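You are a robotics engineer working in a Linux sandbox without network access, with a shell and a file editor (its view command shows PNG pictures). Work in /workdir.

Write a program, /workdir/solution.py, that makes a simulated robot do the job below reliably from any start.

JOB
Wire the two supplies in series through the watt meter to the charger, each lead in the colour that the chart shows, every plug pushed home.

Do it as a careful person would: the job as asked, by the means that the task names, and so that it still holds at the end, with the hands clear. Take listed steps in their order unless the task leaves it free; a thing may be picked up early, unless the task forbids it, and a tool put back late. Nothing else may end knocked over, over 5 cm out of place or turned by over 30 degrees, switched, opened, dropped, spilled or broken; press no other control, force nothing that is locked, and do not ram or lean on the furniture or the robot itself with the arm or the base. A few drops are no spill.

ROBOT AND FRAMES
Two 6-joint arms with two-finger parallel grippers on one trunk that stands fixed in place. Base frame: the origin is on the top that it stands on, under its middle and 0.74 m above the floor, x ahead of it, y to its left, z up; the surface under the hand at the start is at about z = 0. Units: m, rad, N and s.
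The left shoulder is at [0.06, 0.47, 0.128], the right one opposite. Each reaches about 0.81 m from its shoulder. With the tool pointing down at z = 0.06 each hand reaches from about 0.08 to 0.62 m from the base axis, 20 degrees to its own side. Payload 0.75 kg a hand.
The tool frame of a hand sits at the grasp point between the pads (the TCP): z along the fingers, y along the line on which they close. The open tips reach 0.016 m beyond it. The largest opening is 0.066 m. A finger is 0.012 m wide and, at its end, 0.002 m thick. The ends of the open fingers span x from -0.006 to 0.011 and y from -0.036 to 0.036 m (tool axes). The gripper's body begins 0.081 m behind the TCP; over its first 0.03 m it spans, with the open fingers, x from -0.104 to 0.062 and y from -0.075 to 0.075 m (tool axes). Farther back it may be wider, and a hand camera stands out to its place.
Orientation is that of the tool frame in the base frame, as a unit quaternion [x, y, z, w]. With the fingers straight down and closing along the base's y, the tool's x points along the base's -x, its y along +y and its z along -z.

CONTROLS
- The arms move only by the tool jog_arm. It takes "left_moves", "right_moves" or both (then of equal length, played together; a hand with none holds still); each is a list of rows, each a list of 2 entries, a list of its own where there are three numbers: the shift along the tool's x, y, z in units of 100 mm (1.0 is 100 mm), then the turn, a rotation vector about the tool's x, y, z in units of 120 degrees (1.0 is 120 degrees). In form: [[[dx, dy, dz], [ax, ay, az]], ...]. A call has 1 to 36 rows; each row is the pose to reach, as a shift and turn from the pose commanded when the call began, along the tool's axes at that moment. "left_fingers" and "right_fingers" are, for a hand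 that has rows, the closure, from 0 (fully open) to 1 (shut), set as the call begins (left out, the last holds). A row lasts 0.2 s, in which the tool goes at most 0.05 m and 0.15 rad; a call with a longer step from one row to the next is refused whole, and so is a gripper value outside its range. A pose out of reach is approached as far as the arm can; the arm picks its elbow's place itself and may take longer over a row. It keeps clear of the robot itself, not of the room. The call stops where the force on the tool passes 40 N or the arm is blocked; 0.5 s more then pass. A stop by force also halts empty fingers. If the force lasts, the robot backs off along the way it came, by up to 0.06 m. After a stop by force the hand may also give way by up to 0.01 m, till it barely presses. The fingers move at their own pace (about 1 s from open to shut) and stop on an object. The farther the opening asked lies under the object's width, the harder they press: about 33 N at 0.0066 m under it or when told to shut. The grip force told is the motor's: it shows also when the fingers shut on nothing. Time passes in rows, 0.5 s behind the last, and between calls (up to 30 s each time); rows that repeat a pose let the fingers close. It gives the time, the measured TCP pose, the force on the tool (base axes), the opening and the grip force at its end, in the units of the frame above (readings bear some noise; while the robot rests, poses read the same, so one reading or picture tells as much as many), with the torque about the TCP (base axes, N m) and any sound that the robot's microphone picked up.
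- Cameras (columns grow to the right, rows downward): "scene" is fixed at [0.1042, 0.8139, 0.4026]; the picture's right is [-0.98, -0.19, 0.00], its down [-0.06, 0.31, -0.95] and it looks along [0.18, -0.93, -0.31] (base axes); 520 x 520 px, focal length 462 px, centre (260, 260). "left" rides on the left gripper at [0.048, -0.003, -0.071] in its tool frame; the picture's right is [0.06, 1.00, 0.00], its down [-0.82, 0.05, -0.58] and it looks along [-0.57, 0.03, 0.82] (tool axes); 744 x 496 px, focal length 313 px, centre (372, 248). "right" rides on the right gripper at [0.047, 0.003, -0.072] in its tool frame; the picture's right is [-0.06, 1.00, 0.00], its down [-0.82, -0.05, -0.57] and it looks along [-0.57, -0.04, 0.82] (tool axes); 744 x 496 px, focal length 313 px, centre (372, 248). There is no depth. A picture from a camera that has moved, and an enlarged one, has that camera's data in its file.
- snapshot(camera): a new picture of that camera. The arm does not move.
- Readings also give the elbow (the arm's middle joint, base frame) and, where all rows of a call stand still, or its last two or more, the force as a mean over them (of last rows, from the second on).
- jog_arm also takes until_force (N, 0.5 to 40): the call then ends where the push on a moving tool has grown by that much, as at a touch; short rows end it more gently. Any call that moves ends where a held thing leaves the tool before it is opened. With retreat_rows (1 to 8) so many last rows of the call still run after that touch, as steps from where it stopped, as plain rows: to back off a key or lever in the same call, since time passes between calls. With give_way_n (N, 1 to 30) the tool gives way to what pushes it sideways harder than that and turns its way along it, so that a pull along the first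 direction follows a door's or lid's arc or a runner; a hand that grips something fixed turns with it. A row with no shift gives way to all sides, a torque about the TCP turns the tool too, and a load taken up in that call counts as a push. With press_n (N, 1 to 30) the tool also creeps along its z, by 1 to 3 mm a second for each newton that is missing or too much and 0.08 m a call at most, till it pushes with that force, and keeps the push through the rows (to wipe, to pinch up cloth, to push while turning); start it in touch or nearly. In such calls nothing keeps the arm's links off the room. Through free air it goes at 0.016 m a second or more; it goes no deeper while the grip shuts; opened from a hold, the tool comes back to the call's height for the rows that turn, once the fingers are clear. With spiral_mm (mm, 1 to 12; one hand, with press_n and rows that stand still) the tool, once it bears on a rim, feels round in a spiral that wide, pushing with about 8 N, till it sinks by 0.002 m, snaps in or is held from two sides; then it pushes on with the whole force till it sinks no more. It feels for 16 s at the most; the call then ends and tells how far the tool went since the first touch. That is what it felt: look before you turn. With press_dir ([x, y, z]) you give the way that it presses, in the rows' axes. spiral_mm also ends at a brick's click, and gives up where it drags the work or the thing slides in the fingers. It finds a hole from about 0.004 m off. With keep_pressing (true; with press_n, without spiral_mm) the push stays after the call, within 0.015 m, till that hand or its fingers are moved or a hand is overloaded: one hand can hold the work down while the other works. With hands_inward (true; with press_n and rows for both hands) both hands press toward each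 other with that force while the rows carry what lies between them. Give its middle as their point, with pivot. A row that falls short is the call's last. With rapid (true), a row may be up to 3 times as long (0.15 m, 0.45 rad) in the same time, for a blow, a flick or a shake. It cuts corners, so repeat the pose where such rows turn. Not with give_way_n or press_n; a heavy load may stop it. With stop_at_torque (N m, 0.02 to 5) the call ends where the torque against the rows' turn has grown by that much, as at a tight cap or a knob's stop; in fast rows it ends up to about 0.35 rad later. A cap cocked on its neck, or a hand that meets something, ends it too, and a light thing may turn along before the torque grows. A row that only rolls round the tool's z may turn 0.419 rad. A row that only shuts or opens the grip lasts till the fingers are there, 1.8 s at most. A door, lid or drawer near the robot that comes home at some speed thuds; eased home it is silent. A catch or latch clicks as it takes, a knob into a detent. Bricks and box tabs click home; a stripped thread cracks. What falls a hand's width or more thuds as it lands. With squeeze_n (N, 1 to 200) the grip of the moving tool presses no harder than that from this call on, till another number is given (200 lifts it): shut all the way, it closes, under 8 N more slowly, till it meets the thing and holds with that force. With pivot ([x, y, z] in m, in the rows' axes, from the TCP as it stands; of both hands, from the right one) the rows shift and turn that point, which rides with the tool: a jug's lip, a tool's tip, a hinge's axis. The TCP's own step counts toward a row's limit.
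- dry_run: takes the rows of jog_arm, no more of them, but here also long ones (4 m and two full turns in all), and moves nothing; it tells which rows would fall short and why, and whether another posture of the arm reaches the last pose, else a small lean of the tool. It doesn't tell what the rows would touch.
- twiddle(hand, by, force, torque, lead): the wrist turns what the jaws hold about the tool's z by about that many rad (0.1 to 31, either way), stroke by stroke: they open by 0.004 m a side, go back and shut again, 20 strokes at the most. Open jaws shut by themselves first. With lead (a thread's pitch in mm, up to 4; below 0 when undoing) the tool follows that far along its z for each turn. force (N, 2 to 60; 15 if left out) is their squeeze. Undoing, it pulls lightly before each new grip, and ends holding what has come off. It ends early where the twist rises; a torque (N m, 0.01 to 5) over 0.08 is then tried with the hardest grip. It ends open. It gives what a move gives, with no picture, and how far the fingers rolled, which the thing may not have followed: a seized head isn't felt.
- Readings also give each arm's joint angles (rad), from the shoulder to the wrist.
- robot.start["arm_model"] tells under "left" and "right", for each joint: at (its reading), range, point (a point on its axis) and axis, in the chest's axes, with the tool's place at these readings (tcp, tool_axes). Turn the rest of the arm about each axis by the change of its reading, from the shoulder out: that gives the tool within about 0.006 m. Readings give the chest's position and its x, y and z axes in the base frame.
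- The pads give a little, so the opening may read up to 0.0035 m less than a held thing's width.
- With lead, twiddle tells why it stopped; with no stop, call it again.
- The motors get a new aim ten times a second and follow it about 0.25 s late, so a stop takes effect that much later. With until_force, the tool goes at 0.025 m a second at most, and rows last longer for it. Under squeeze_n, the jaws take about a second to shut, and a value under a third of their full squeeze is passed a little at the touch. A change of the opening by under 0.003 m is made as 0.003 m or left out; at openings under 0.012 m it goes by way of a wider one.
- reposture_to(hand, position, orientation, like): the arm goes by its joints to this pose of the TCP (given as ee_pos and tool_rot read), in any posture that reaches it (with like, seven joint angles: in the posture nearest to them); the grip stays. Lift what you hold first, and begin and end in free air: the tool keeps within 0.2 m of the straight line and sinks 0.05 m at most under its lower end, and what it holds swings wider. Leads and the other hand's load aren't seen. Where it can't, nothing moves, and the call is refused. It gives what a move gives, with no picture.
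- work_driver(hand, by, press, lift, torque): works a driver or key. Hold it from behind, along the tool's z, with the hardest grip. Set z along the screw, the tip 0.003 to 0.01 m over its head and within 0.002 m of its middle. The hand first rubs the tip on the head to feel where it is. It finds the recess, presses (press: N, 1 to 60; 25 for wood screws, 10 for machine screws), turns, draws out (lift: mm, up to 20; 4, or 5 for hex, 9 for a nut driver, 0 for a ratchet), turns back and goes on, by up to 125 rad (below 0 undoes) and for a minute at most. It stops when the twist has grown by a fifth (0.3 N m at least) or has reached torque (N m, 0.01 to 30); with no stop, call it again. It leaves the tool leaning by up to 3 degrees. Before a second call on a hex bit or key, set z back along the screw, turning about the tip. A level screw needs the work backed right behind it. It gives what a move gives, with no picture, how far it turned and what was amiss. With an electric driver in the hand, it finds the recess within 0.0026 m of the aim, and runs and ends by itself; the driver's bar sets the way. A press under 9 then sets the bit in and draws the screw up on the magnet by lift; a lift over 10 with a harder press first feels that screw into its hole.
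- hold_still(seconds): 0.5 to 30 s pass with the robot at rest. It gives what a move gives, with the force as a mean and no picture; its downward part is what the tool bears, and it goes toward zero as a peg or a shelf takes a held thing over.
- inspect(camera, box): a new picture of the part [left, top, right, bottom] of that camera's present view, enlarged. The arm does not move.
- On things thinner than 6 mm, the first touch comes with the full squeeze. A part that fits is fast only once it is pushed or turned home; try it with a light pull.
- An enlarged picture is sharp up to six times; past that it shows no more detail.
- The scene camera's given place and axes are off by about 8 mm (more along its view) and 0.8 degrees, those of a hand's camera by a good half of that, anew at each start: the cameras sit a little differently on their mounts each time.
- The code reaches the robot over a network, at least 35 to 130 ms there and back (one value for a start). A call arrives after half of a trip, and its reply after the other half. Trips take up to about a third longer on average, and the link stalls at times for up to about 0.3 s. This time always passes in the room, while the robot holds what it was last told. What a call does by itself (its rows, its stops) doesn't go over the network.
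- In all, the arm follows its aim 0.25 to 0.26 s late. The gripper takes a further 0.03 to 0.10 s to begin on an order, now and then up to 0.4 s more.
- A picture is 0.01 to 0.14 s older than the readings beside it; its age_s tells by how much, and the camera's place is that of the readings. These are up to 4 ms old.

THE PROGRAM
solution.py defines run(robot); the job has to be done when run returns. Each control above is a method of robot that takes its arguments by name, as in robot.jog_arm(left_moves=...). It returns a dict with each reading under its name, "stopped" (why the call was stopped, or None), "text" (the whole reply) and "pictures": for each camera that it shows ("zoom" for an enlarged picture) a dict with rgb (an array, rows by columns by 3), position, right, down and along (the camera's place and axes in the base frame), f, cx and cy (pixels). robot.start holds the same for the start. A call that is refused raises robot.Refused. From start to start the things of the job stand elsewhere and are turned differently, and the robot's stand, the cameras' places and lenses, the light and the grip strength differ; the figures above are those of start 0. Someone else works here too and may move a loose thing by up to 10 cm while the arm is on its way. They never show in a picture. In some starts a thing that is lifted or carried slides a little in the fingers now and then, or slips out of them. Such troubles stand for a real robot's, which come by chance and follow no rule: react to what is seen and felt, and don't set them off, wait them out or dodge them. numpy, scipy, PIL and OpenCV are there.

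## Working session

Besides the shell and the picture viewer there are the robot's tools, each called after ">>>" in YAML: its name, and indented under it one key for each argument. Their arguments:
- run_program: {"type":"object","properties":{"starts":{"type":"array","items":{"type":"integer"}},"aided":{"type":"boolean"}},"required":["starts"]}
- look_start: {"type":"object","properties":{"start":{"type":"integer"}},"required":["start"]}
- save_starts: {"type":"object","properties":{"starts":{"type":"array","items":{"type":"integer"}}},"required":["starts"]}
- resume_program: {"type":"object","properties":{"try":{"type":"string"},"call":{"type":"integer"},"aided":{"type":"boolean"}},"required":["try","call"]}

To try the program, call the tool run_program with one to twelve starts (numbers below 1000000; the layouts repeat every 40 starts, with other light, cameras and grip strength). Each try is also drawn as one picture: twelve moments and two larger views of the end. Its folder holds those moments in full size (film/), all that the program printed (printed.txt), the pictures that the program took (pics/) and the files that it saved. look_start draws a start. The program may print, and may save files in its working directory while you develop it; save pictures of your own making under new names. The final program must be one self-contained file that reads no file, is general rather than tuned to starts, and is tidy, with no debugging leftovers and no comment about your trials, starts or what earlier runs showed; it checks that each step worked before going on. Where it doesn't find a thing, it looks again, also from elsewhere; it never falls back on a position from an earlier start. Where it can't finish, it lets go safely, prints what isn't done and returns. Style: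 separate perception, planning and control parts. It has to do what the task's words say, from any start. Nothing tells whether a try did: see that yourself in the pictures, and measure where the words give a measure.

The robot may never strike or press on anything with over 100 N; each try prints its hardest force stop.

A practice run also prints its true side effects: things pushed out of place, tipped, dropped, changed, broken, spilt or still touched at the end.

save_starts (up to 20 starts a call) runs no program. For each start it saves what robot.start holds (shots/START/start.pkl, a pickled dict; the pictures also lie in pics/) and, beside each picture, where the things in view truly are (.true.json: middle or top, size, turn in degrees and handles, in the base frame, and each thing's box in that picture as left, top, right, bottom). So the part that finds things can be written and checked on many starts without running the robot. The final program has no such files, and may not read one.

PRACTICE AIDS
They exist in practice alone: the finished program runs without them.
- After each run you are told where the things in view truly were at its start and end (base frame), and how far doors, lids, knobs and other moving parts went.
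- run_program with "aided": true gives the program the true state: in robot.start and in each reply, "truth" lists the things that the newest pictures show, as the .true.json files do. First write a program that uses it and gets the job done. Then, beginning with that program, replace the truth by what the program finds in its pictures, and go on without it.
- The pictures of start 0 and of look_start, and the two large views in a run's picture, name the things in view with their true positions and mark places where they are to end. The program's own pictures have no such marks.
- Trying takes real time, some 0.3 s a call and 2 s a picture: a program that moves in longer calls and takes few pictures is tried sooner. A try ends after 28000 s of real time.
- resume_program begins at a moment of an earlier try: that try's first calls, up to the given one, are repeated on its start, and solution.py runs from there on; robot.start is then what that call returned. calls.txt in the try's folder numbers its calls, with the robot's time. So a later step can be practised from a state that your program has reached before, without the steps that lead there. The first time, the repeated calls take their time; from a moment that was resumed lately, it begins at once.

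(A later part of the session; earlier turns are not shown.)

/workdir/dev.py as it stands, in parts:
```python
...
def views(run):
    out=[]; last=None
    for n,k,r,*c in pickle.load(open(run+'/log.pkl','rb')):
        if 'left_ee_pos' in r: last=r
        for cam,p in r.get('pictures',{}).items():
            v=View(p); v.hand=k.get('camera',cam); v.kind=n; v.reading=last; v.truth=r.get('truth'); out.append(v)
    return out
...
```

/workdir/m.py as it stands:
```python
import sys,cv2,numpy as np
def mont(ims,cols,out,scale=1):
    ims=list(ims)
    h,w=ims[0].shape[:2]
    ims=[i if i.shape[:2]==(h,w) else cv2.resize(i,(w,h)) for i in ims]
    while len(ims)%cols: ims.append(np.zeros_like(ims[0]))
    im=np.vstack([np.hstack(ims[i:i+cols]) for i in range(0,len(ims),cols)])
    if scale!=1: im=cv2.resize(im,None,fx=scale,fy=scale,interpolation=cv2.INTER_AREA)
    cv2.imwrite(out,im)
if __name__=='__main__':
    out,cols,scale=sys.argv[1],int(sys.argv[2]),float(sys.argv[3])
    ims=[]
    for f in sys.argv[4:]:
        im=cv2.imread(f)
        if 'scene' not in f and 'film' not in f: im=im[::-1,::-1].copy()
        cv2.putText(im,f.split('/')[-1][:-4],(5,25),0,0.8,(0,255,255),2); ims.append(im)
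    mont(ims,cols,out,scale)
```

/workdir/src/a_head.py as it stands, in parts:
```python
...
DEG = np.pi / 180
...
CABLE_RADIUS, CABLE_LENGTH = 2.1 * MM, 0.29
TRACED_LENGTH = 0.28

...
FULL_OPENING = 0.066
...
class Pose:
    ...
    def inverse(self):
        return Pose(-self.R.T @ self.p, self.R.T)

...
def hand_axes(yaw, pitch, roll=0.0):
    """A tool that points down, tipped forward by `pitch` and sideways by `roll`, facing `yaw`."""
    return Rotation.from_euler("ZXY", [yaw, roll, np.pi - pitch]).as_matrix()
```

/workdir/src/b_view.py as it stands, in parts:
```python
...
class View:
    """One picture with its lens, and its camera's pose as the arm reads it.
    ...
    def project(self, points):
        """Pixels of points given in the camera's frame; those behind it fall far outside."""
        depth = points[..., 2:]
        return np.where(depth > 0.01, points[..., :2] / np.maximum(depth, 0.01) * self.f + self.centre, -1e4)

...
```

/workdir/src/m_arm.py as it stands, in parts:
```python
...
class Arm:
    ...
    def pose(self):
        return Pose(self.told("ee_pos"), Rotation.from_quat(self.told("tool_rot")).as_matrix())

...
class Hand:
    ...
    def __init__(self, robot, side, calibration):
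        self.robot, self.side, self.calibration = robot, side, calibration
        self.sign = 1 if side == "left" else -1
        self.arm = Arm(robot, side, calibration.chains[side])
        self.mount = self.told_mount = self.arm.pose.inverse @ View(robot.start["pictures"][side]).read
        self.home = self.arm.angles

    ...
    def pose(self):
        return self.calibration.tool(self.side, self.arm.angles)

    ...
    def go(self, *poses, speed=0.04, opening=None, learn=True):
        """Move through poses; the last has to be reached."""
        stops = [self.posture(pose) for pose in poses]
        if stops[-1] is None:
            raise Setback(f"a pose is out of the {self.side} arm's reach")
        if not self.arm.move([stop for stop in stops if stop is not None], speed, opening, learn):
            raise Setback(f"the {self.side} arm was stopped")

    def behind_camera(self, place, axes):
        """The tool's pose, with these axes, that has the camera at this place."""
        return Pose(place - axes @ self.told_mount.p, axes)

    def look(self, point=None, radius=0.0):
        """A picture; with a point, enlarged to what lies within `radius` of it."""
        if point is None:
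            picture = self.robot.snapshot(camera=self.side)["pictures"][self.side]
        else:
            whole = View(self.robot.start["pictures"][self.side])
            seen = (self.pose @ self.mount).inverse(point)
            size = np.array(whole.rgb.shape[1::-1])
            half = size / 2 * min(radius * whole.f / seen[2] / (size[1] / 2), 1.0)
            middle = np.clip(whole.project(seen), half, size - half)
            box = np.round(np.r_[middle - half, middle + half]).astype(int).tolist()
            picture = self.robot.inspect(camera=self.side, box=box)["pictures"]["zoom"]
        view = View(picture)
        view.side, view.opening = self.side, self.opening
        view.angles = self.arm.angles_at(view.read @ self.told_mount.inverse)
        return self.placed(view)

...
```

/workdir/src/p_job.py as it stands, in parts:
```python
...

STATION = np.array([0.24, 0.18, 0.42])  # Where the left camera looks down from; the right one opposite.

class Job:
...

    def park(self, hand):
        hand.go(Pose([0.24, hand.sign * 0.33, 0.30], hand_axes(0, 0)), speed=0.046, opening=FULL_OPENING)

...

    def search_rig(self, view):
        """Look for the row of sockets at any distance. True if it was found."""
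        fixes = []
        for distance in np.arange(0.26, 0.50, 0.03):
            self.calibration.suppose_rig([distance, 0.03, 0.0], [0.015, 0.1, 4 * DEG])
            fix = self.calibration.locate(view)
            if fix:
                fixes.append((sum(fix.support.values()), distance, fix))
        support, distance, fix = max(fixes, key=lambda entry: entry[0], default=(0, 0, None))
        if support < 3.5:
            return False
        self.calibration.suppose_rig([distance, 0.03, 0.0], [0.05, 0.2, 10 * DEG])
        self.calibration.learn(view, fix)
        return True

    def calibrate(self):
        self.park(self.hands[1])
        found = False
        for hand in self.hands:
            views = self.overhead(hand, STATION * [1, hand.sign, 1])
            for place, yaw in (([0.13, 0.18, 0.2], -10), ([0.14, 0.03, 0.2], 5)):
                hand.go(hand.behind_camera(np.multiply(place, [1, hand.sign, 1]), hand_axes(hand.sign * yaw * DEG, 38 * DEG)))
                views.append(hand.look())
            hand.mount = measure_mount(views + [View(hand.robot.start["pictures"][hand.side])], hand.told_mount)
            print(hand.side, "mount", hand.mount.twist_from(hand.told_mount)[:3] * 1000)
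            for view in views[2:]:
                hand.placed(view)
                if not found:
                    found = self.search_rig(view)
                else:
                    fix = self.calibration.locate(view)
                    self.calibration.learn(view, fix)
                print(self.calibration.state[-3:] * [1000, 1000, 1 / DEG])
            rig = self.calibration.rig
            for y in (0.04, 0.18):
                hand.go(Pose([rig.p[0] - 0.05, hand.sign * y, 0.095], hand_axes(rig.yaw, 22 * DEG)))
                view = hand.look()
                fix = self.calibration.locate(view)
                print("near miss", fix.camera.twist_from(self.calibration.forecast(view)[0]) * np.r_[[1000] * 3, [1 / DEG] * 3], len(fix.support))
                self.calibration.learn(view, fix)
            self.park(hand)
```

View /workdir/tmp/lay0.png

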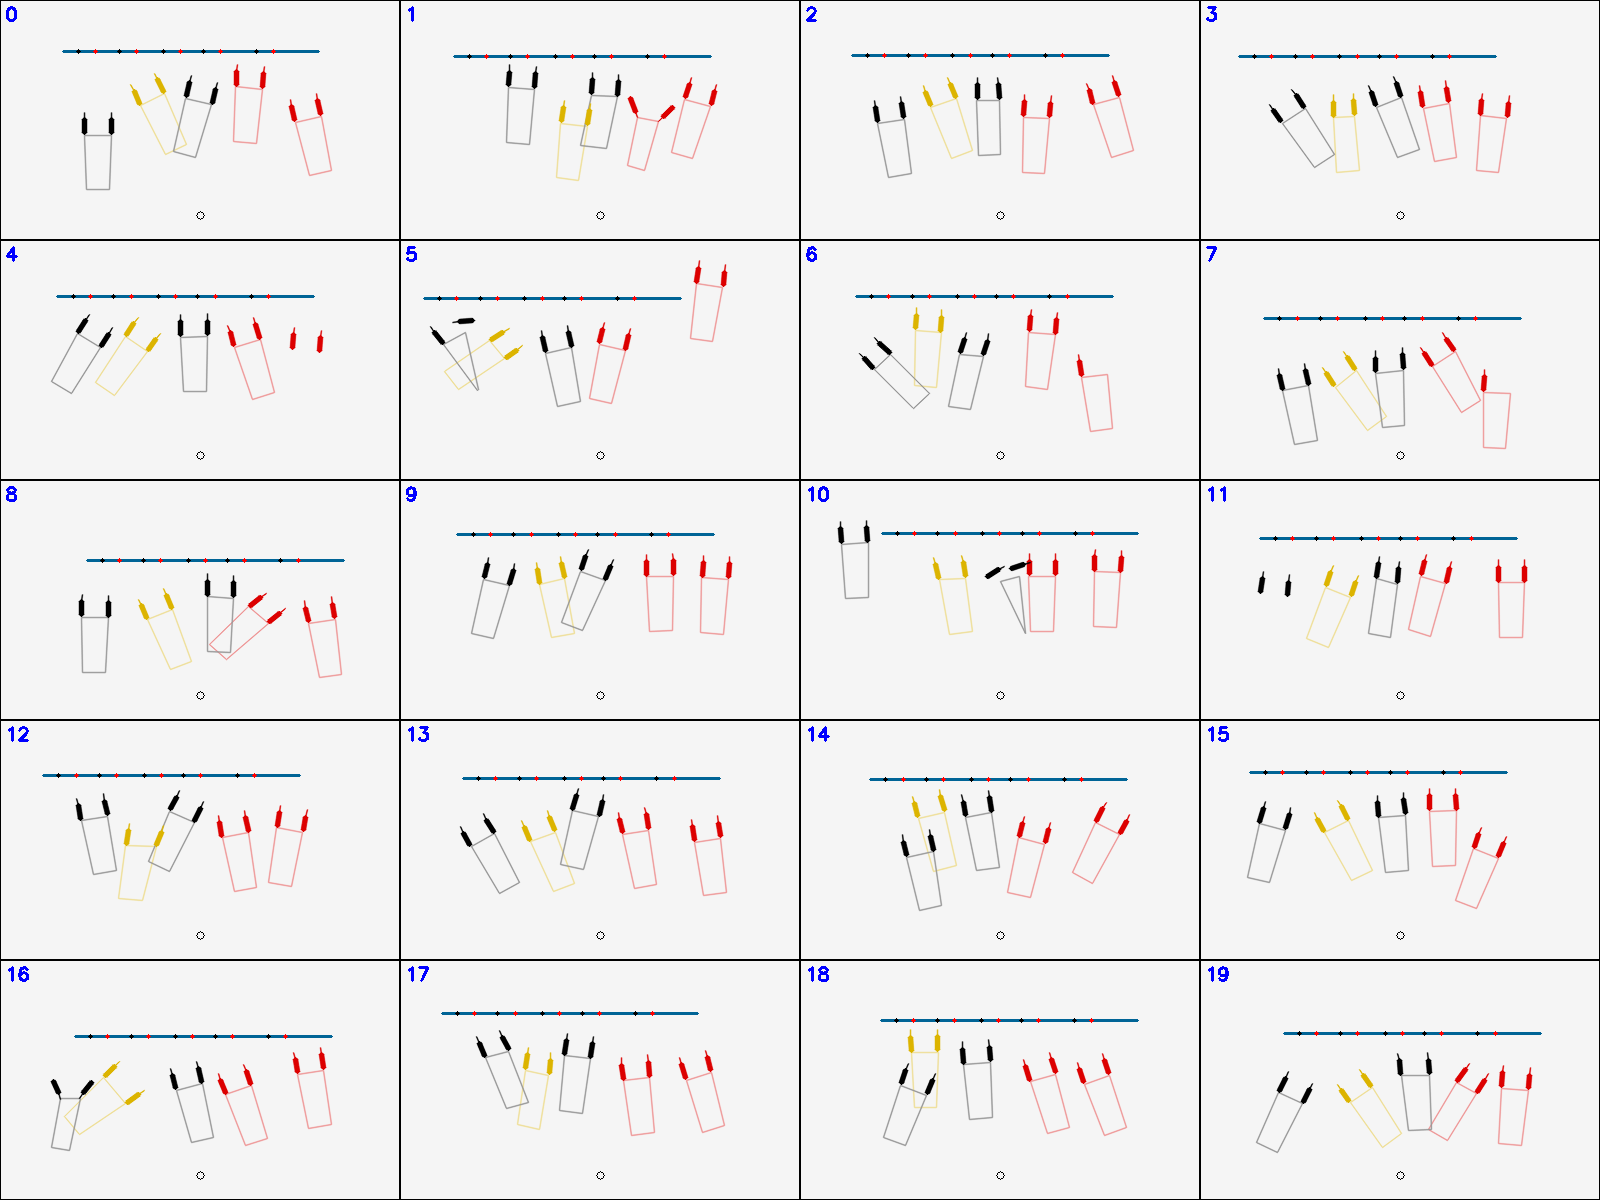

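View /workdir/tmp/lay1.png

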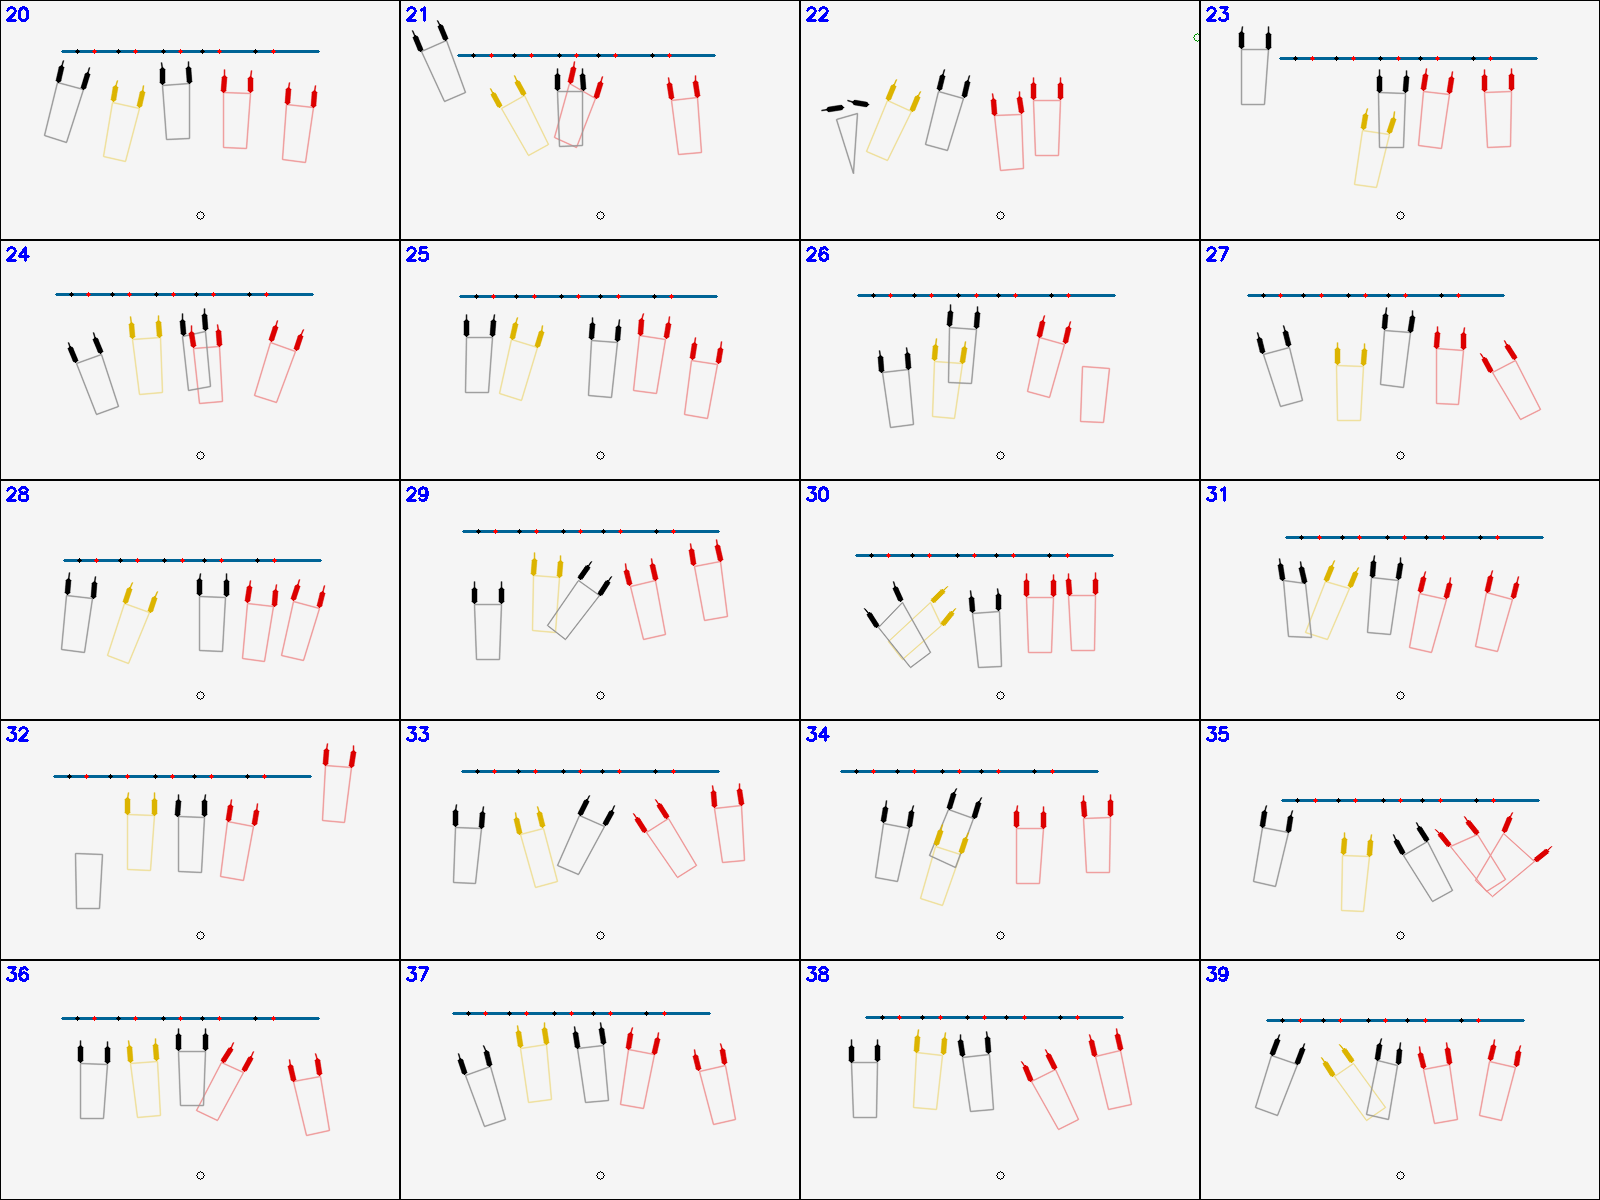

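```bash
cd /workdir; python3 - <<'E'
import re
s=open('src/m_arm.py').read()
old=s[s.index("    def look(self, point=None"):s.index("        view = View(picture)\n        view.side")]
new='''    def look(self, points=None):
        """A picture, enlarged to the part that holds these points if any are given."""
        if points is None:
            picture = self.robot.snapshot(camera=self.side)["pictures"][self.side]
        else:
            size = np.array(self.lens.rgb.shape[1::-1])
            pixels = np.clip(self.lens.project((self.pose @ self.mount).inverse(points)), 0, size)
            half = np.maximum(np.ptp(pixels, axis=0) / 2, 50)
            middle = np.clip((pixels.min(0) + pixels.max(0)) / 2, half, size - half)
            box = np.round(np.r_[middle - half, middle + half]).astype(int).tolist()
            picture = self.robot.inspect(camera=self.side, box=box)["pictures"]["zoom"]
'''
s=s.replace(old,new)
s=s.replace('''        self.mount = self.told_mount = self.arm.pose.inverse @ View(robot.start["pictures"][side]).read
''','''        self.lens = View(robot.start["pictures"][side])
        self.mount = self.told_mount = self.arm.pose.inverse @ self.lens.read
''')
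open('src/m_arm.py','w').write(s)
s=open('src/p_job.py').read()
s=s.replace("STATION = np.array([0.24, 0.18, 0.42])","STATION = np.array([0.23, 0.2, 0.55])")
old=s[s.index("    def park(self"):s.index("    def search_rig")]
new='''    def park(self, hand, shift=(0, 0, 0)):
        place = (STATION + shift) * [1, hand.sign, 1]
        hand.go(hand.behind_camera(place, hand_axes(hand.sign * 90 * DEG, -45 * DEG)), speed=0.046, opening=FULL_OPENING)

    def overhead(self, hand):
        return hand.look(np.array([[x, hand.sign * y, 0] for x in (0.02, 0.48) for y in (-0.15, 0.5)]))

'''
s=s.replace(old,new)
s=s.replace('''        self.park(self.hands[1])
''','''        for hand in self.hands:
            self.park(hand)
''')
s=s.replace("views = self.overhead(hand, STATION * [1, hand.sign, 1])","views = [hand.look()]")
s=s.replace("views[2:]","views[1:]")
s=s.replace('[View(hand.robot.start["pictures"][hand.side])]','[hand.lens]')
s+='''        for hand in self.hands:
            self.overhead(hand)
'''
open('src/p_job.py','w').write(s)
E
sed -i 's/^TRACED_LENGTH = 0.28/TRACED_LENGTH = 0.295/' src/a_head.py; python3 -c "import dev"
```

```text
(no output)
```

>>> run_program:
  starts: [45,64,75,62,61,70]
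  aided: true

```text
start 45: the program ran to its end; ended at 45 s after 24 calls; force stops 0; side effects: none; picture: runs/013_start45/film.png
truly, at the start (base frame, m): yellow lead middle [0.204, 0.304, 0.006]; yellow banana plug middle [0.282, 0.236, 0.007], turned -148.0 degrees; yellow banana plug middle [0.239, 0.203, 0.007], turned -145.0 degrees; black lead middle [0.208, 0.308, 0.028]; black banana plug middle [0.278, 0.379, 0.007], turned -55.0 degrees; black banana plug middle [0.312, 0.317, 0.009], turned 6.0 degrees; red lead middle [0.176, -0.011, 0.003]; red banana plug middle [0.283, -0.003, 0.007], turned -103.0 degrees; red banana plug middle [0.268, -0.063, 0.007], turned -103.0 degrees; black lead middle [0.17, 0.083, 0.003]; black banana plug middle [0.263, 0.132, 0.007], turned -78.0 degrees; black banana plug middle [0.276, 0.072, 0.007], turned -79.0 degrees; red lead middle [0.319, -0.243, 0.003]; red banana plug middle [0.425, -0.227, 0.007], turned -98.0 degrees; red banana plug middle [0.416, -0.288, 0.007], turned -98.0 degrees; charging rig middle [0.451, 0.112, 0.043], turned -90.0 degrees
truly, at the end (base frame, m): yellow lead middle [0.204, 0.304, 0.006]; yellow banana plug middle [0.282, 0.236, 0.007], turned -148.0 degrees; yellow banana plug middle [0.239, 0.203, 0.007], turned -145.0 degrees; black lead middle [0.208, 0.308, 0.028]; black banana plug middle [0.278, 0.379, 0.007], turned -55.0 degrees; black banana plug middle [0.312, 0.317, 0.009], turned 6.0 degrees; red lead middle [0.176, -0.011, 0.003]; red banana plug middle [0.283, -0.003, 0.007], turned -103.0 degrees; red banana plug middle [0.268, -0.063, 0.007], turned -103.0 degrees; black lead middle [0.17, 0.083, 0.003]; black banana plug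 middle [0.263, 0.132, 0.007], turned -78.0 degrees; black banana plug middle [0.276, 0.072, 0.007], turned -79.0 degrees; red lead middle [0.319, -0.243, 0.003]; red banana plug middle [0.425, -0.227, 0.007], turned -98.0 degrees; red banana plug middle [0.416, -0.288, 0.007], turned -98.0 degrees
left mount [-1.61 -2.02  2.48]
[363.18 116.3    0.7 ]
[362.92 113.59   0.15]
near miss [-2.63  0.52 -3.55  0.41 -0.08  0.22] 5
near miss [ 0.02 -0.44  0.38  0.09  0.17  0.15] 5
right mount [1.13 2.44 1.68]
[364.78 113.25   0.31]
[364.95 113.13   0.36]
near miss [-1.98 -0.2  -3.05 -0.59  0.3  -0.26] 4
near miss [-0.91 -0.74  0.05  0.02  0.13 -0.06] 2

start 64: the program crashed; ended at 36 s after 17 calls; force stops 0; side effects: none; picture: runs/013_start64/film.png
truly, at the start (base frame, m): yellow lead middle [0.196, 0.12, 0.003]; yellow banana plug middle [0.295, 0.16, 0.007], turned -85.0 degrees; yellow banana plug middle [0.299, 0.096, 0.007], turned -85.0 degrees; black lead middle [0.154, 0.234, 0.003]; black banana plug middle [0.238, 0.298, 0.007], turned -70.0 degrees; black banana plug middle [0.26, 0.24, 0.007], turned -70.0 degrees; red lead middle [0.175, -0.02, 0.004]; red banana plug middle [0.274, 0.019, 0.007], turned -84.0 degrees; red banana plug middle [0.278, -0.042, 0.007], turned -86.0 degrees; black lead middle [0.207, 0.008, 0.003]; black banana plug middle [0.302, 0.041, 0.007], turned -89.0 degrees; black banana plug middle [0.314, -0.011, 0.007], turned -86.0 degrees; red lead middle [0.18, -0.168, 0.003]; red banana plug middle [0.287, -0.171, 0.007], turned -109.0 degrees; red banana plug middle [0.267, -0.23, 0.007], turned -109.0 degrees; charging rig middle [0.461, 0.038, 0.043], turned -91.0 degrees
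truly, at the end (base frame, m): yellow lead middle [0.196, 0.12, 0.003]; yellow banana plug middle [0.295, 0.16, 0.007], turned -85.0 degrees; yellow banana plug middle [0.299, 0.096, 0.007], turned -85.0 degrees; black lead middle [0.154, 0.234, 0.003]; black banana plug middle [0.26, 0.24, 0.007], turned -70.0 degrees; red lead middle [0.175, -0.02, 0.004]; red banana plug middle [0.274, 0.019, 0.007], turned -84.0 degrees; red banana plug middle [0.278, -0.042, 0.007], turned -86.0 degrees; black lead middle [0.207, 0.008, 0.003]; black banana plug middle [0.302, 0.041, 0.007], turned -89.0 degrees; black banana plug middle [0.314, -0.011, 0.007], turned -86.0 degrees; red lead middle [0.18, -0.168, 0.003]; red banana plug middle [0.287, -0.171, 0.007], turned -109.0 degrees; red banana plug middle [0.267, -0.23, 0.007], turned -109.0 degrees; charging rig middle [0.461, 0.038, 0.043], turned -91.0 degrees; wiring chart middle [0.613, 0.02, 0.162], turned -90.0 degrees
left mount [11.74  1.97 -7.73]
[373.15  45.95   0.75]
[367.84  39.13  -0.88]
near miss [-3.58  0.6  -4.99  0.72 -0.15  0.14] 6
near miss [-0.67 -0.3  -0.49  0.24  0.25  0.08] 5
Traceback (most recent call last):
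  File "solution.py", line 8, in run
    job.calibrate()
    ~~~~~~~~~~~~~^^
  File "/workdir/src/p_job.py", line 49, in calibrate
    print(hand.side, "mount", hand.mount.twist_from(hand.told_mount)[:3] * 1000)
                              ^^^^^^^^^^^^^^^^^^^^^
AttributeError: 'NoneType' object has no attribute 'twist_from'

During handling of the above exception, another exception occurred:

Traceback (most recent call last):
  File "solution.py", line 10, in run
    robot.save(); pickle.dump((job.calibration.state,{h.side:(h.mount.p,h.mount.R) for h in job.hands}),open('cal.pkl','wb'))
                                                              ^^^^^^^^^
AttributeError: 'NoneType' object has no attribute 'p'

start 75: the program ran to its end; ended at 47 s after 24 calls; force stops 0; side effects: none; picture: runs/013_start75/film.png
truly, at the start (base frame, m): yellow lead middle [0.109, 0.108, 0.003]; yellow banana plug middle [0.213, 0.132, 0.007], turned -94.0 degrees; yellow banana plug middle [0.208, 0.07, 0.007], turned -94.0 degrees; black lead middle [0.17, 0.306, 0.003]; black banana plug middle [0.276, 0.318, 0.007], turned -101.0 degrees; black banana plug middle [0.264, 0.257, 0.007], turned -101.0 degrees; red lead middle [0.158, -0.192, 0.004]; red banana plug middle [0.226, -0.099, 0.007], turned -49.0 degrees; red banana plug middle [0.255, -0.165, 0.007], turned -54.0 degrees; black lead middle [0.136, -0.073, 0.003]; black banana plug middle [0.21, 0.004, 0.007], turned -61.0 degrees; black banana plug middle [0.24, -0.05, 0.007], turned -60.0 degrees; red lead middle [0.147, -0.227, 0.004]; red banana plug middle [0.262, -0.249, 0.007], turned -115.0 degrees; red banana plug middle [0.189, -0.331, 0.007], turned -140.0 degrees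; charging rig middle [0.4, -0.024, 0.043], turned -90.0 degrees
truly, at the end (base frame, m): yellow lead middle [0.109, 0.108, 0.003]; yellow banana plug middle [0.213, 0.132, 0.007], turned -94.0 degrees; yellow banana plug middle [0.208, 0.07, 0.007], turned -94.0 degrees; black lead middle [0.17, 0.306, 0.003]; black banana plug middle [0.276, 0.318, 0.007], turned -101.0 degrees; black banana plug middle [0.264, 0.257, 0.007], turned -101.0 degrees; red lead middle [0.158, -0.192, 0.004]; red banana plug middle [0.226, -0.099, 0.007], turned -49.0 degrees; red banana plug middle [0.255, -0.165, 0.007], turned -54.0 degrees; black lead middle [0.136, -0.073, 0.003]; black banana plug middle [0.21, 0.004, 0.007], turned -61.0 degrees; black banana plug middle [0.24, -0.05, 0.007], turned -60.0 degrees; red lead middle [0.147, -0.227, 0.004]; red banana plug middle [0.262, -0.249, 0.007], turned -115.0 degrees; red banana plug middle [0.189, -0.331, 0.007], turned -140.0 degrees
left mount [ 5.9   4.72 -2.67]
[321.81 -21.41   1.89]
[312.45 -31.02  -0.57]
near miss [ 0.18 -0.18 -0.08 -0.    0.27  0.08] 8
near miss [-1.37 -0.23 -0.38  0.04 -0.15  0.14] 6
right mount [-3.48 -2.89  0.5 ]
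[310.26 -32.65  -0.92]
[311.03 -32.31  -0.83]
near miss [-2.5  -0.86 -2.6  -0.5   0.03 -0.15] 7
near miss [-0.86 -0.48  0.38 -0.26  0.31  0.02] 4

start 62: the program crashed; ended at 35 s after 17 calls; force stops 0; side effects: none; picture: runs/013_start62/film.png
truly, at the start (base frame, m): yellow lead middle [0.184, 0.267, 0.003]; yellow banana plug middle [0.29, 0.253, 0.007], turned -113.0 degrees; yellow banana plug middle [0.264, 0.197, 0.007], turned -114.0 degrees; black lead middle [0.16, 0.347, 0.029]; black banana plug middle [0.248, 0.389, 0.007], turned 6.0 degrees; black banana plug middle [0.262, 0.329, 0.009], turned -10.0 degrees; red lead middle [0.158, -0.023, 0.003]; red banana plug middle [0.257, 0.016, 0.007], turned -85.0 degrees; red banana plug middle [0.262, -0.046, 0.007], turned -85.0 degrees; black lead middle [0.207, 0.135, 0.003]; black banana plug middle [0.314, 0.138, 0.007], turned -105.0 degrees; black banana plug middle [0.298, 0.079, 0.007], turned -105.0 degrees; red lead middle [0.192, -0.109, 0.003]; red banana plug middle [0.293, -0.077, 0.007], turned -90.0 degrees; red banana plug middle [0.294, -0.139, 0.007], turned -90.0 degrees; servo deck middle [0.415, -0.457, 0.01], turned -90.0 degrees
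truly, at the end (base frame, m): yellow lead middle [0.184, 0.267, 0.003]; yellow banana plug middle [0.29, 0.253, 0.007], turned -113.0 degrees; yellow banana plug middle [0.264, 0.197, 0.007], turned -114.0 degrees; black lead middle [0.16, 0.347, 0.029]; black banana plug middle [0.248, 0.389, 0.007], turned 6.0 degrees; black banana plug middle [0.262, 0.329, 0.009], turned -10.0 degrees; red lead middle [0.158, -0.023, 0.003]; red banana plug middle [0.257, 0.016, 0.007], turned -85.0 degrees; red banana plug middle [0.262, -0.046, 0.007], turned -85.0 degrees; black lead middle [0.207, 0.135, 0.003]; black banana plug middle [0.314, 0.138, 0.007], turned -105.0 degrees; black banana plug middle [0.298, 0.079, 0.007], turned -105.0 degrees; red lead middle [0.192, -0.109, 0.003]; red banana plug middle [0.293, -0.077, 0.007], turned -90.0 degrees; red banana plug middle [0.294, -0.139, 0.007], turned -90.0 degrees; charging rig middle [0.45, 0.106, 0.043], turned -89.0 degrees
left mount [-0.86  4.5   2.38]
[362.09 107.71   0.37]
[362.54 108.93   0.63]
near miss [-2.58  0.89 -4.13  0.64 -0.12  0.07] 7
near miss [-0.41 -0.32 -0.87  0.26 -0.04 -0.01] 6
Traceback (most recent call last):
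  File "solution.py", line 8, in run
    job.calibrate()
    ~~~~~~~~~~~~~^^
  File "/workdir/src/p_job.py", line 49, in calibrate
    print(hand.side, "mount", hand.mount.twist_from(hand.told_mount)[:3] * 1000)
                              ^^^^^^^^^^^^^^^^^^^^^
AttributeError: 'NoneType' object has no attribute 'twist_from'

During handling of the above exception, another exception occurred:

Traceback (most recent call last):
  File "solution.py", line 10, in run
    robot.save(); pickle.dump((job.calibration.state,{h.side:(h.mount.p,h.mount.R) for h in job.hands}),open('cal.pkl','wb'))
                                                              ^^^^^^^^^
AttributeError: 'NoneType' object has no attribute 'p'

start 61: the program ran to its end; ended at 45 s after 24 calls; force stops 0; side effects: none; picture: runs/013_start61/film.png
truly, at the start (base frame, m): yellow lead middle [0.197, 0.168, 0.003]; yellow banana plug middle [0.272, 0.243, 0.007], turned -62.0 degrees; yellow banana plug middle [0.301, 0.188, 0.007], turned -62.0 degrees; black lead middle [0.323, 0.358, 0.003]; black banana plug middle [0.405, 0.426, 0.007], turned -67.0 degrees; black banana plug middle [0.429, 0.369, 0.007], turned -67.0 degrees; red lead middle [0.216, 0.064, 0.003]; red banana plug middle [0.331, 0.066, 0.007], turned -102.0 degrees; red banana plug middle [0.296, 0.004, 0.007], turned -106.0 degrees; black lead middle [0.213, 0.07, 0.006]; black banana plug middle [0.314, 0.101, 0.007], turned -90.0 degrees; black banana plug middle [0.315, 0.041, 0.007], turned -88.0 degrees; red lead middle [0.195, -0.203, 0.003]; red banana plug middle [0.293, -0.162, 0.007], turned -84.0 degrees; red banana plug middle [0.299, -0.223, 0.007], turned -84.0 degrees; charging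 rig middle [0.457, 0.032, 0.043], turned -89.0 degrees
truly, at the end (base frame, m): yellow lead middle [0.197, 0.168, 0.003]; yellow banana plug middle [0.272, 0.243, 0.007], turned -62.0 degrees; yellow banana plug middle [0.301, 0.188, 0.007], turned -62.0 degrees; black lead middle [0.323, 0.358, 0.003]; black banana plug middle [0.405, 0.426, 0.007], turned -67.0 degrees; black banana plug middle [0.429, 0.369, 0.007], turned -67.0 degrees; red lead middle [0.216, 0.064, 0.003]; red banana plug middle [0.331, 0.066, 0.007], turned -102.0 degrees; red banana plug middle [0.296, 0.004, 0.007], turned -106.0 degrees; black lead middle [0.213, 0.07, 0.006]; black banana plug middle [0.314, 0.101, 0.007], turned -90.0 degrees; black banana plug middle [0.315, 0.041, 0.007], turned -88.0 degrees; red lead middle [0.195, -0.203, 0.003]; red banana plug middle [0.293, -0.162, 0.007], turned -84.0 degrees; red banana plug middle [0.299, -0.223, 0.007], turned -84.0 degrees
left mount [-3.67 -3.84  8.69]
[375.91  39.42   1.97]
[371.33  31.65   0.38]
near miss [-3.77  0.87 -6.48  0.74 -0.42  0.18] 6
near miss [-0.28 -0.07 -0.26  0.2   0.06  0.05] 5
right mount [ 4.59  1.26 -4.19]
[375.25  31.55   0.63]
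[377.28  33.23   0.94]
near miss [ 0.39  0.02 -0.33 -0.03  0.35 -0.17] 6
near miss [-0.23 -0.19  1.3   0.04  0.34 -0.13] 3

start 70: the program crashed; ended at 16 s after 7 calls; force stops 0; side effects: none; picture: runs/013_start70/film.png
truly, at the start (base frame, m): yellow lead middle [0.138, 0.206, 0.004]; yellow banana plug middle [0.234, 0.143, 0.007], turned -136.0 degrees; yellow banana plug middle [0.182, 0.121, 0.007], turned -129.0 degrees; black lead middle [0.125, 0.213, 0.006]; black banana plug middle [0.179, 0.299, 0.007], turned -54.0 degrees; black banana plug middle [0.24, 0.239, 0.007], turned -67.0 degrees; red lead middle [0.153, -0.092, 0.003]; red banana plug middle [0.255, -0.061, 0.007], turned -90.0 degrees; red banana plug middle [0.254, -0.123, 0.007], turned -90.0 degrees; black lead middle [0.117, 0.028, 0.003]; black banana plug middle [0.216, 0.067, 0.007], turned -86.0 degrees; black banana plug middle [0.221, 0.005, 0.007], turned -86.0 degrees; red lead middle [0.156, -0.191, 0.003]; red banana plug middle [0.257, -0.159, 0.007], turned -89.0 degrees; red banana plug middle [0.258, -0.221, 0.007], turned -89.0 degrees; charging rig middle [0.412, 0.037, 0.043], turned -90.0 degrees
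truly, at the end (base frame, m): yellow lead middle [0.138, 0.206, 0.004]; yellow banana plug middle [0.234, 0.143, 0.007], turned -136.0 degrees; yellow banana plug middle [0.182, 0.121, 0.007], turned -129.0 degrees; black lead middle [0.125, 0.213, 0.006]; black banana plug middle [0.179, 0.299, 0.007], turned -54.0 degrees; black banana plug middle [0.24, 0.239, 0.007], turned -67.0 degrees; red lead middle [0.153, -0.092, 0.003]; red banana plug middle [0.255, -0.061, 0.007], turned -90.0 degrees; red banana plug middle [0.254, -0.123, 0.007], turned -90.0 degrees; black lead middle [0.117, 0.028, 0.003]; black banana plug middle [0.216, 0.067, 0.007], turned -86.0 degrees; black banana plug middle [0.221, 0.005, 0.007], turned -86.0 degrees; red lead middle [0.156, -0.191, 0.003]; red banana plug middle [0.257, -0.159, 0.007], turned -89.0 degrees; red banana plug middle [0.258, -0.221, 0.007], turned -89.0 degrees; charging rig middle [0.412, 0.037, 0.043], turned -90.0 degrees
Traceback (most recent call last):
  File "solution.py", line 8, in run
    job.calibrate()
    ~~~~~~~~~~~~~^^
  File "/workdir/src/p_job.py", line 49, in calibrate
    print(hand.side, "mount", hand.mount.twist_from(hand.told_mount)[:3] * 1000)
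                              ^^^^^^^^^^^^^^^^^^^^^
AttributeError: 'NoneType' object has no attribute 'twist_from'

During handling of the above exception, another exception occurred:

Traceback (most recent call last):
  File "solution.py", line 10, in run
    robot.save(); pickle.dump((job.calibration.state,{h.side:(h.mount.p,h.mount.R) for h in job.hands}),open('cal.pkl','wb'))
                                                              ^^^^^^^^^
AttributeError: 'NoneType' object has no attribute 'p'
```

```bash
cd /workdir; ls runs/013_start45/pics | tr '\n' ' '; python3 - <<'E'
from dev import *
ims=[]
for run,side in (('runs/013_start64','right'),('runs/013_start70','left')):
    vs=[v for v in views(run) if v.hand==side and v.kind!='inspect'][:4]
    for v in vs: ims.append(v.rgb[::-1,::-1,::-1].astype('u1'))
mont(ims,4,'tmp/a.png',0.55)
vs=views('runs/013_start45'); print([v.rgb.shape for v in vs[-2:]],vs[-1].f)
cv2.imwrite('tmp/b.png',np.hstack([cv2.resize(v.rgb[::-1,::-1,::-1].astype('u1'),(560,744)) for v in vs[-2:]]))
E
```

```text
000_left.json 000_left.png 000_right.json 000_right.png 000_scene.json 000_scene.png 004_left.json 004_left.png 007_left.json 007_left.png 009_left.json 009_left.png 012_left.json 012_left.png 014_left.json 014_left.png 017_right.json 017_right.png 020_right.json 020_right.png 022_right.json 022_right.png 024_right.json 024_right.png 027_right.json 027_right.png 030_zoom.json 030_zoom.png 031_zoom.json 031_zoom.png [(496, 744, 3), (496, 744, 3)] 399.6
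```

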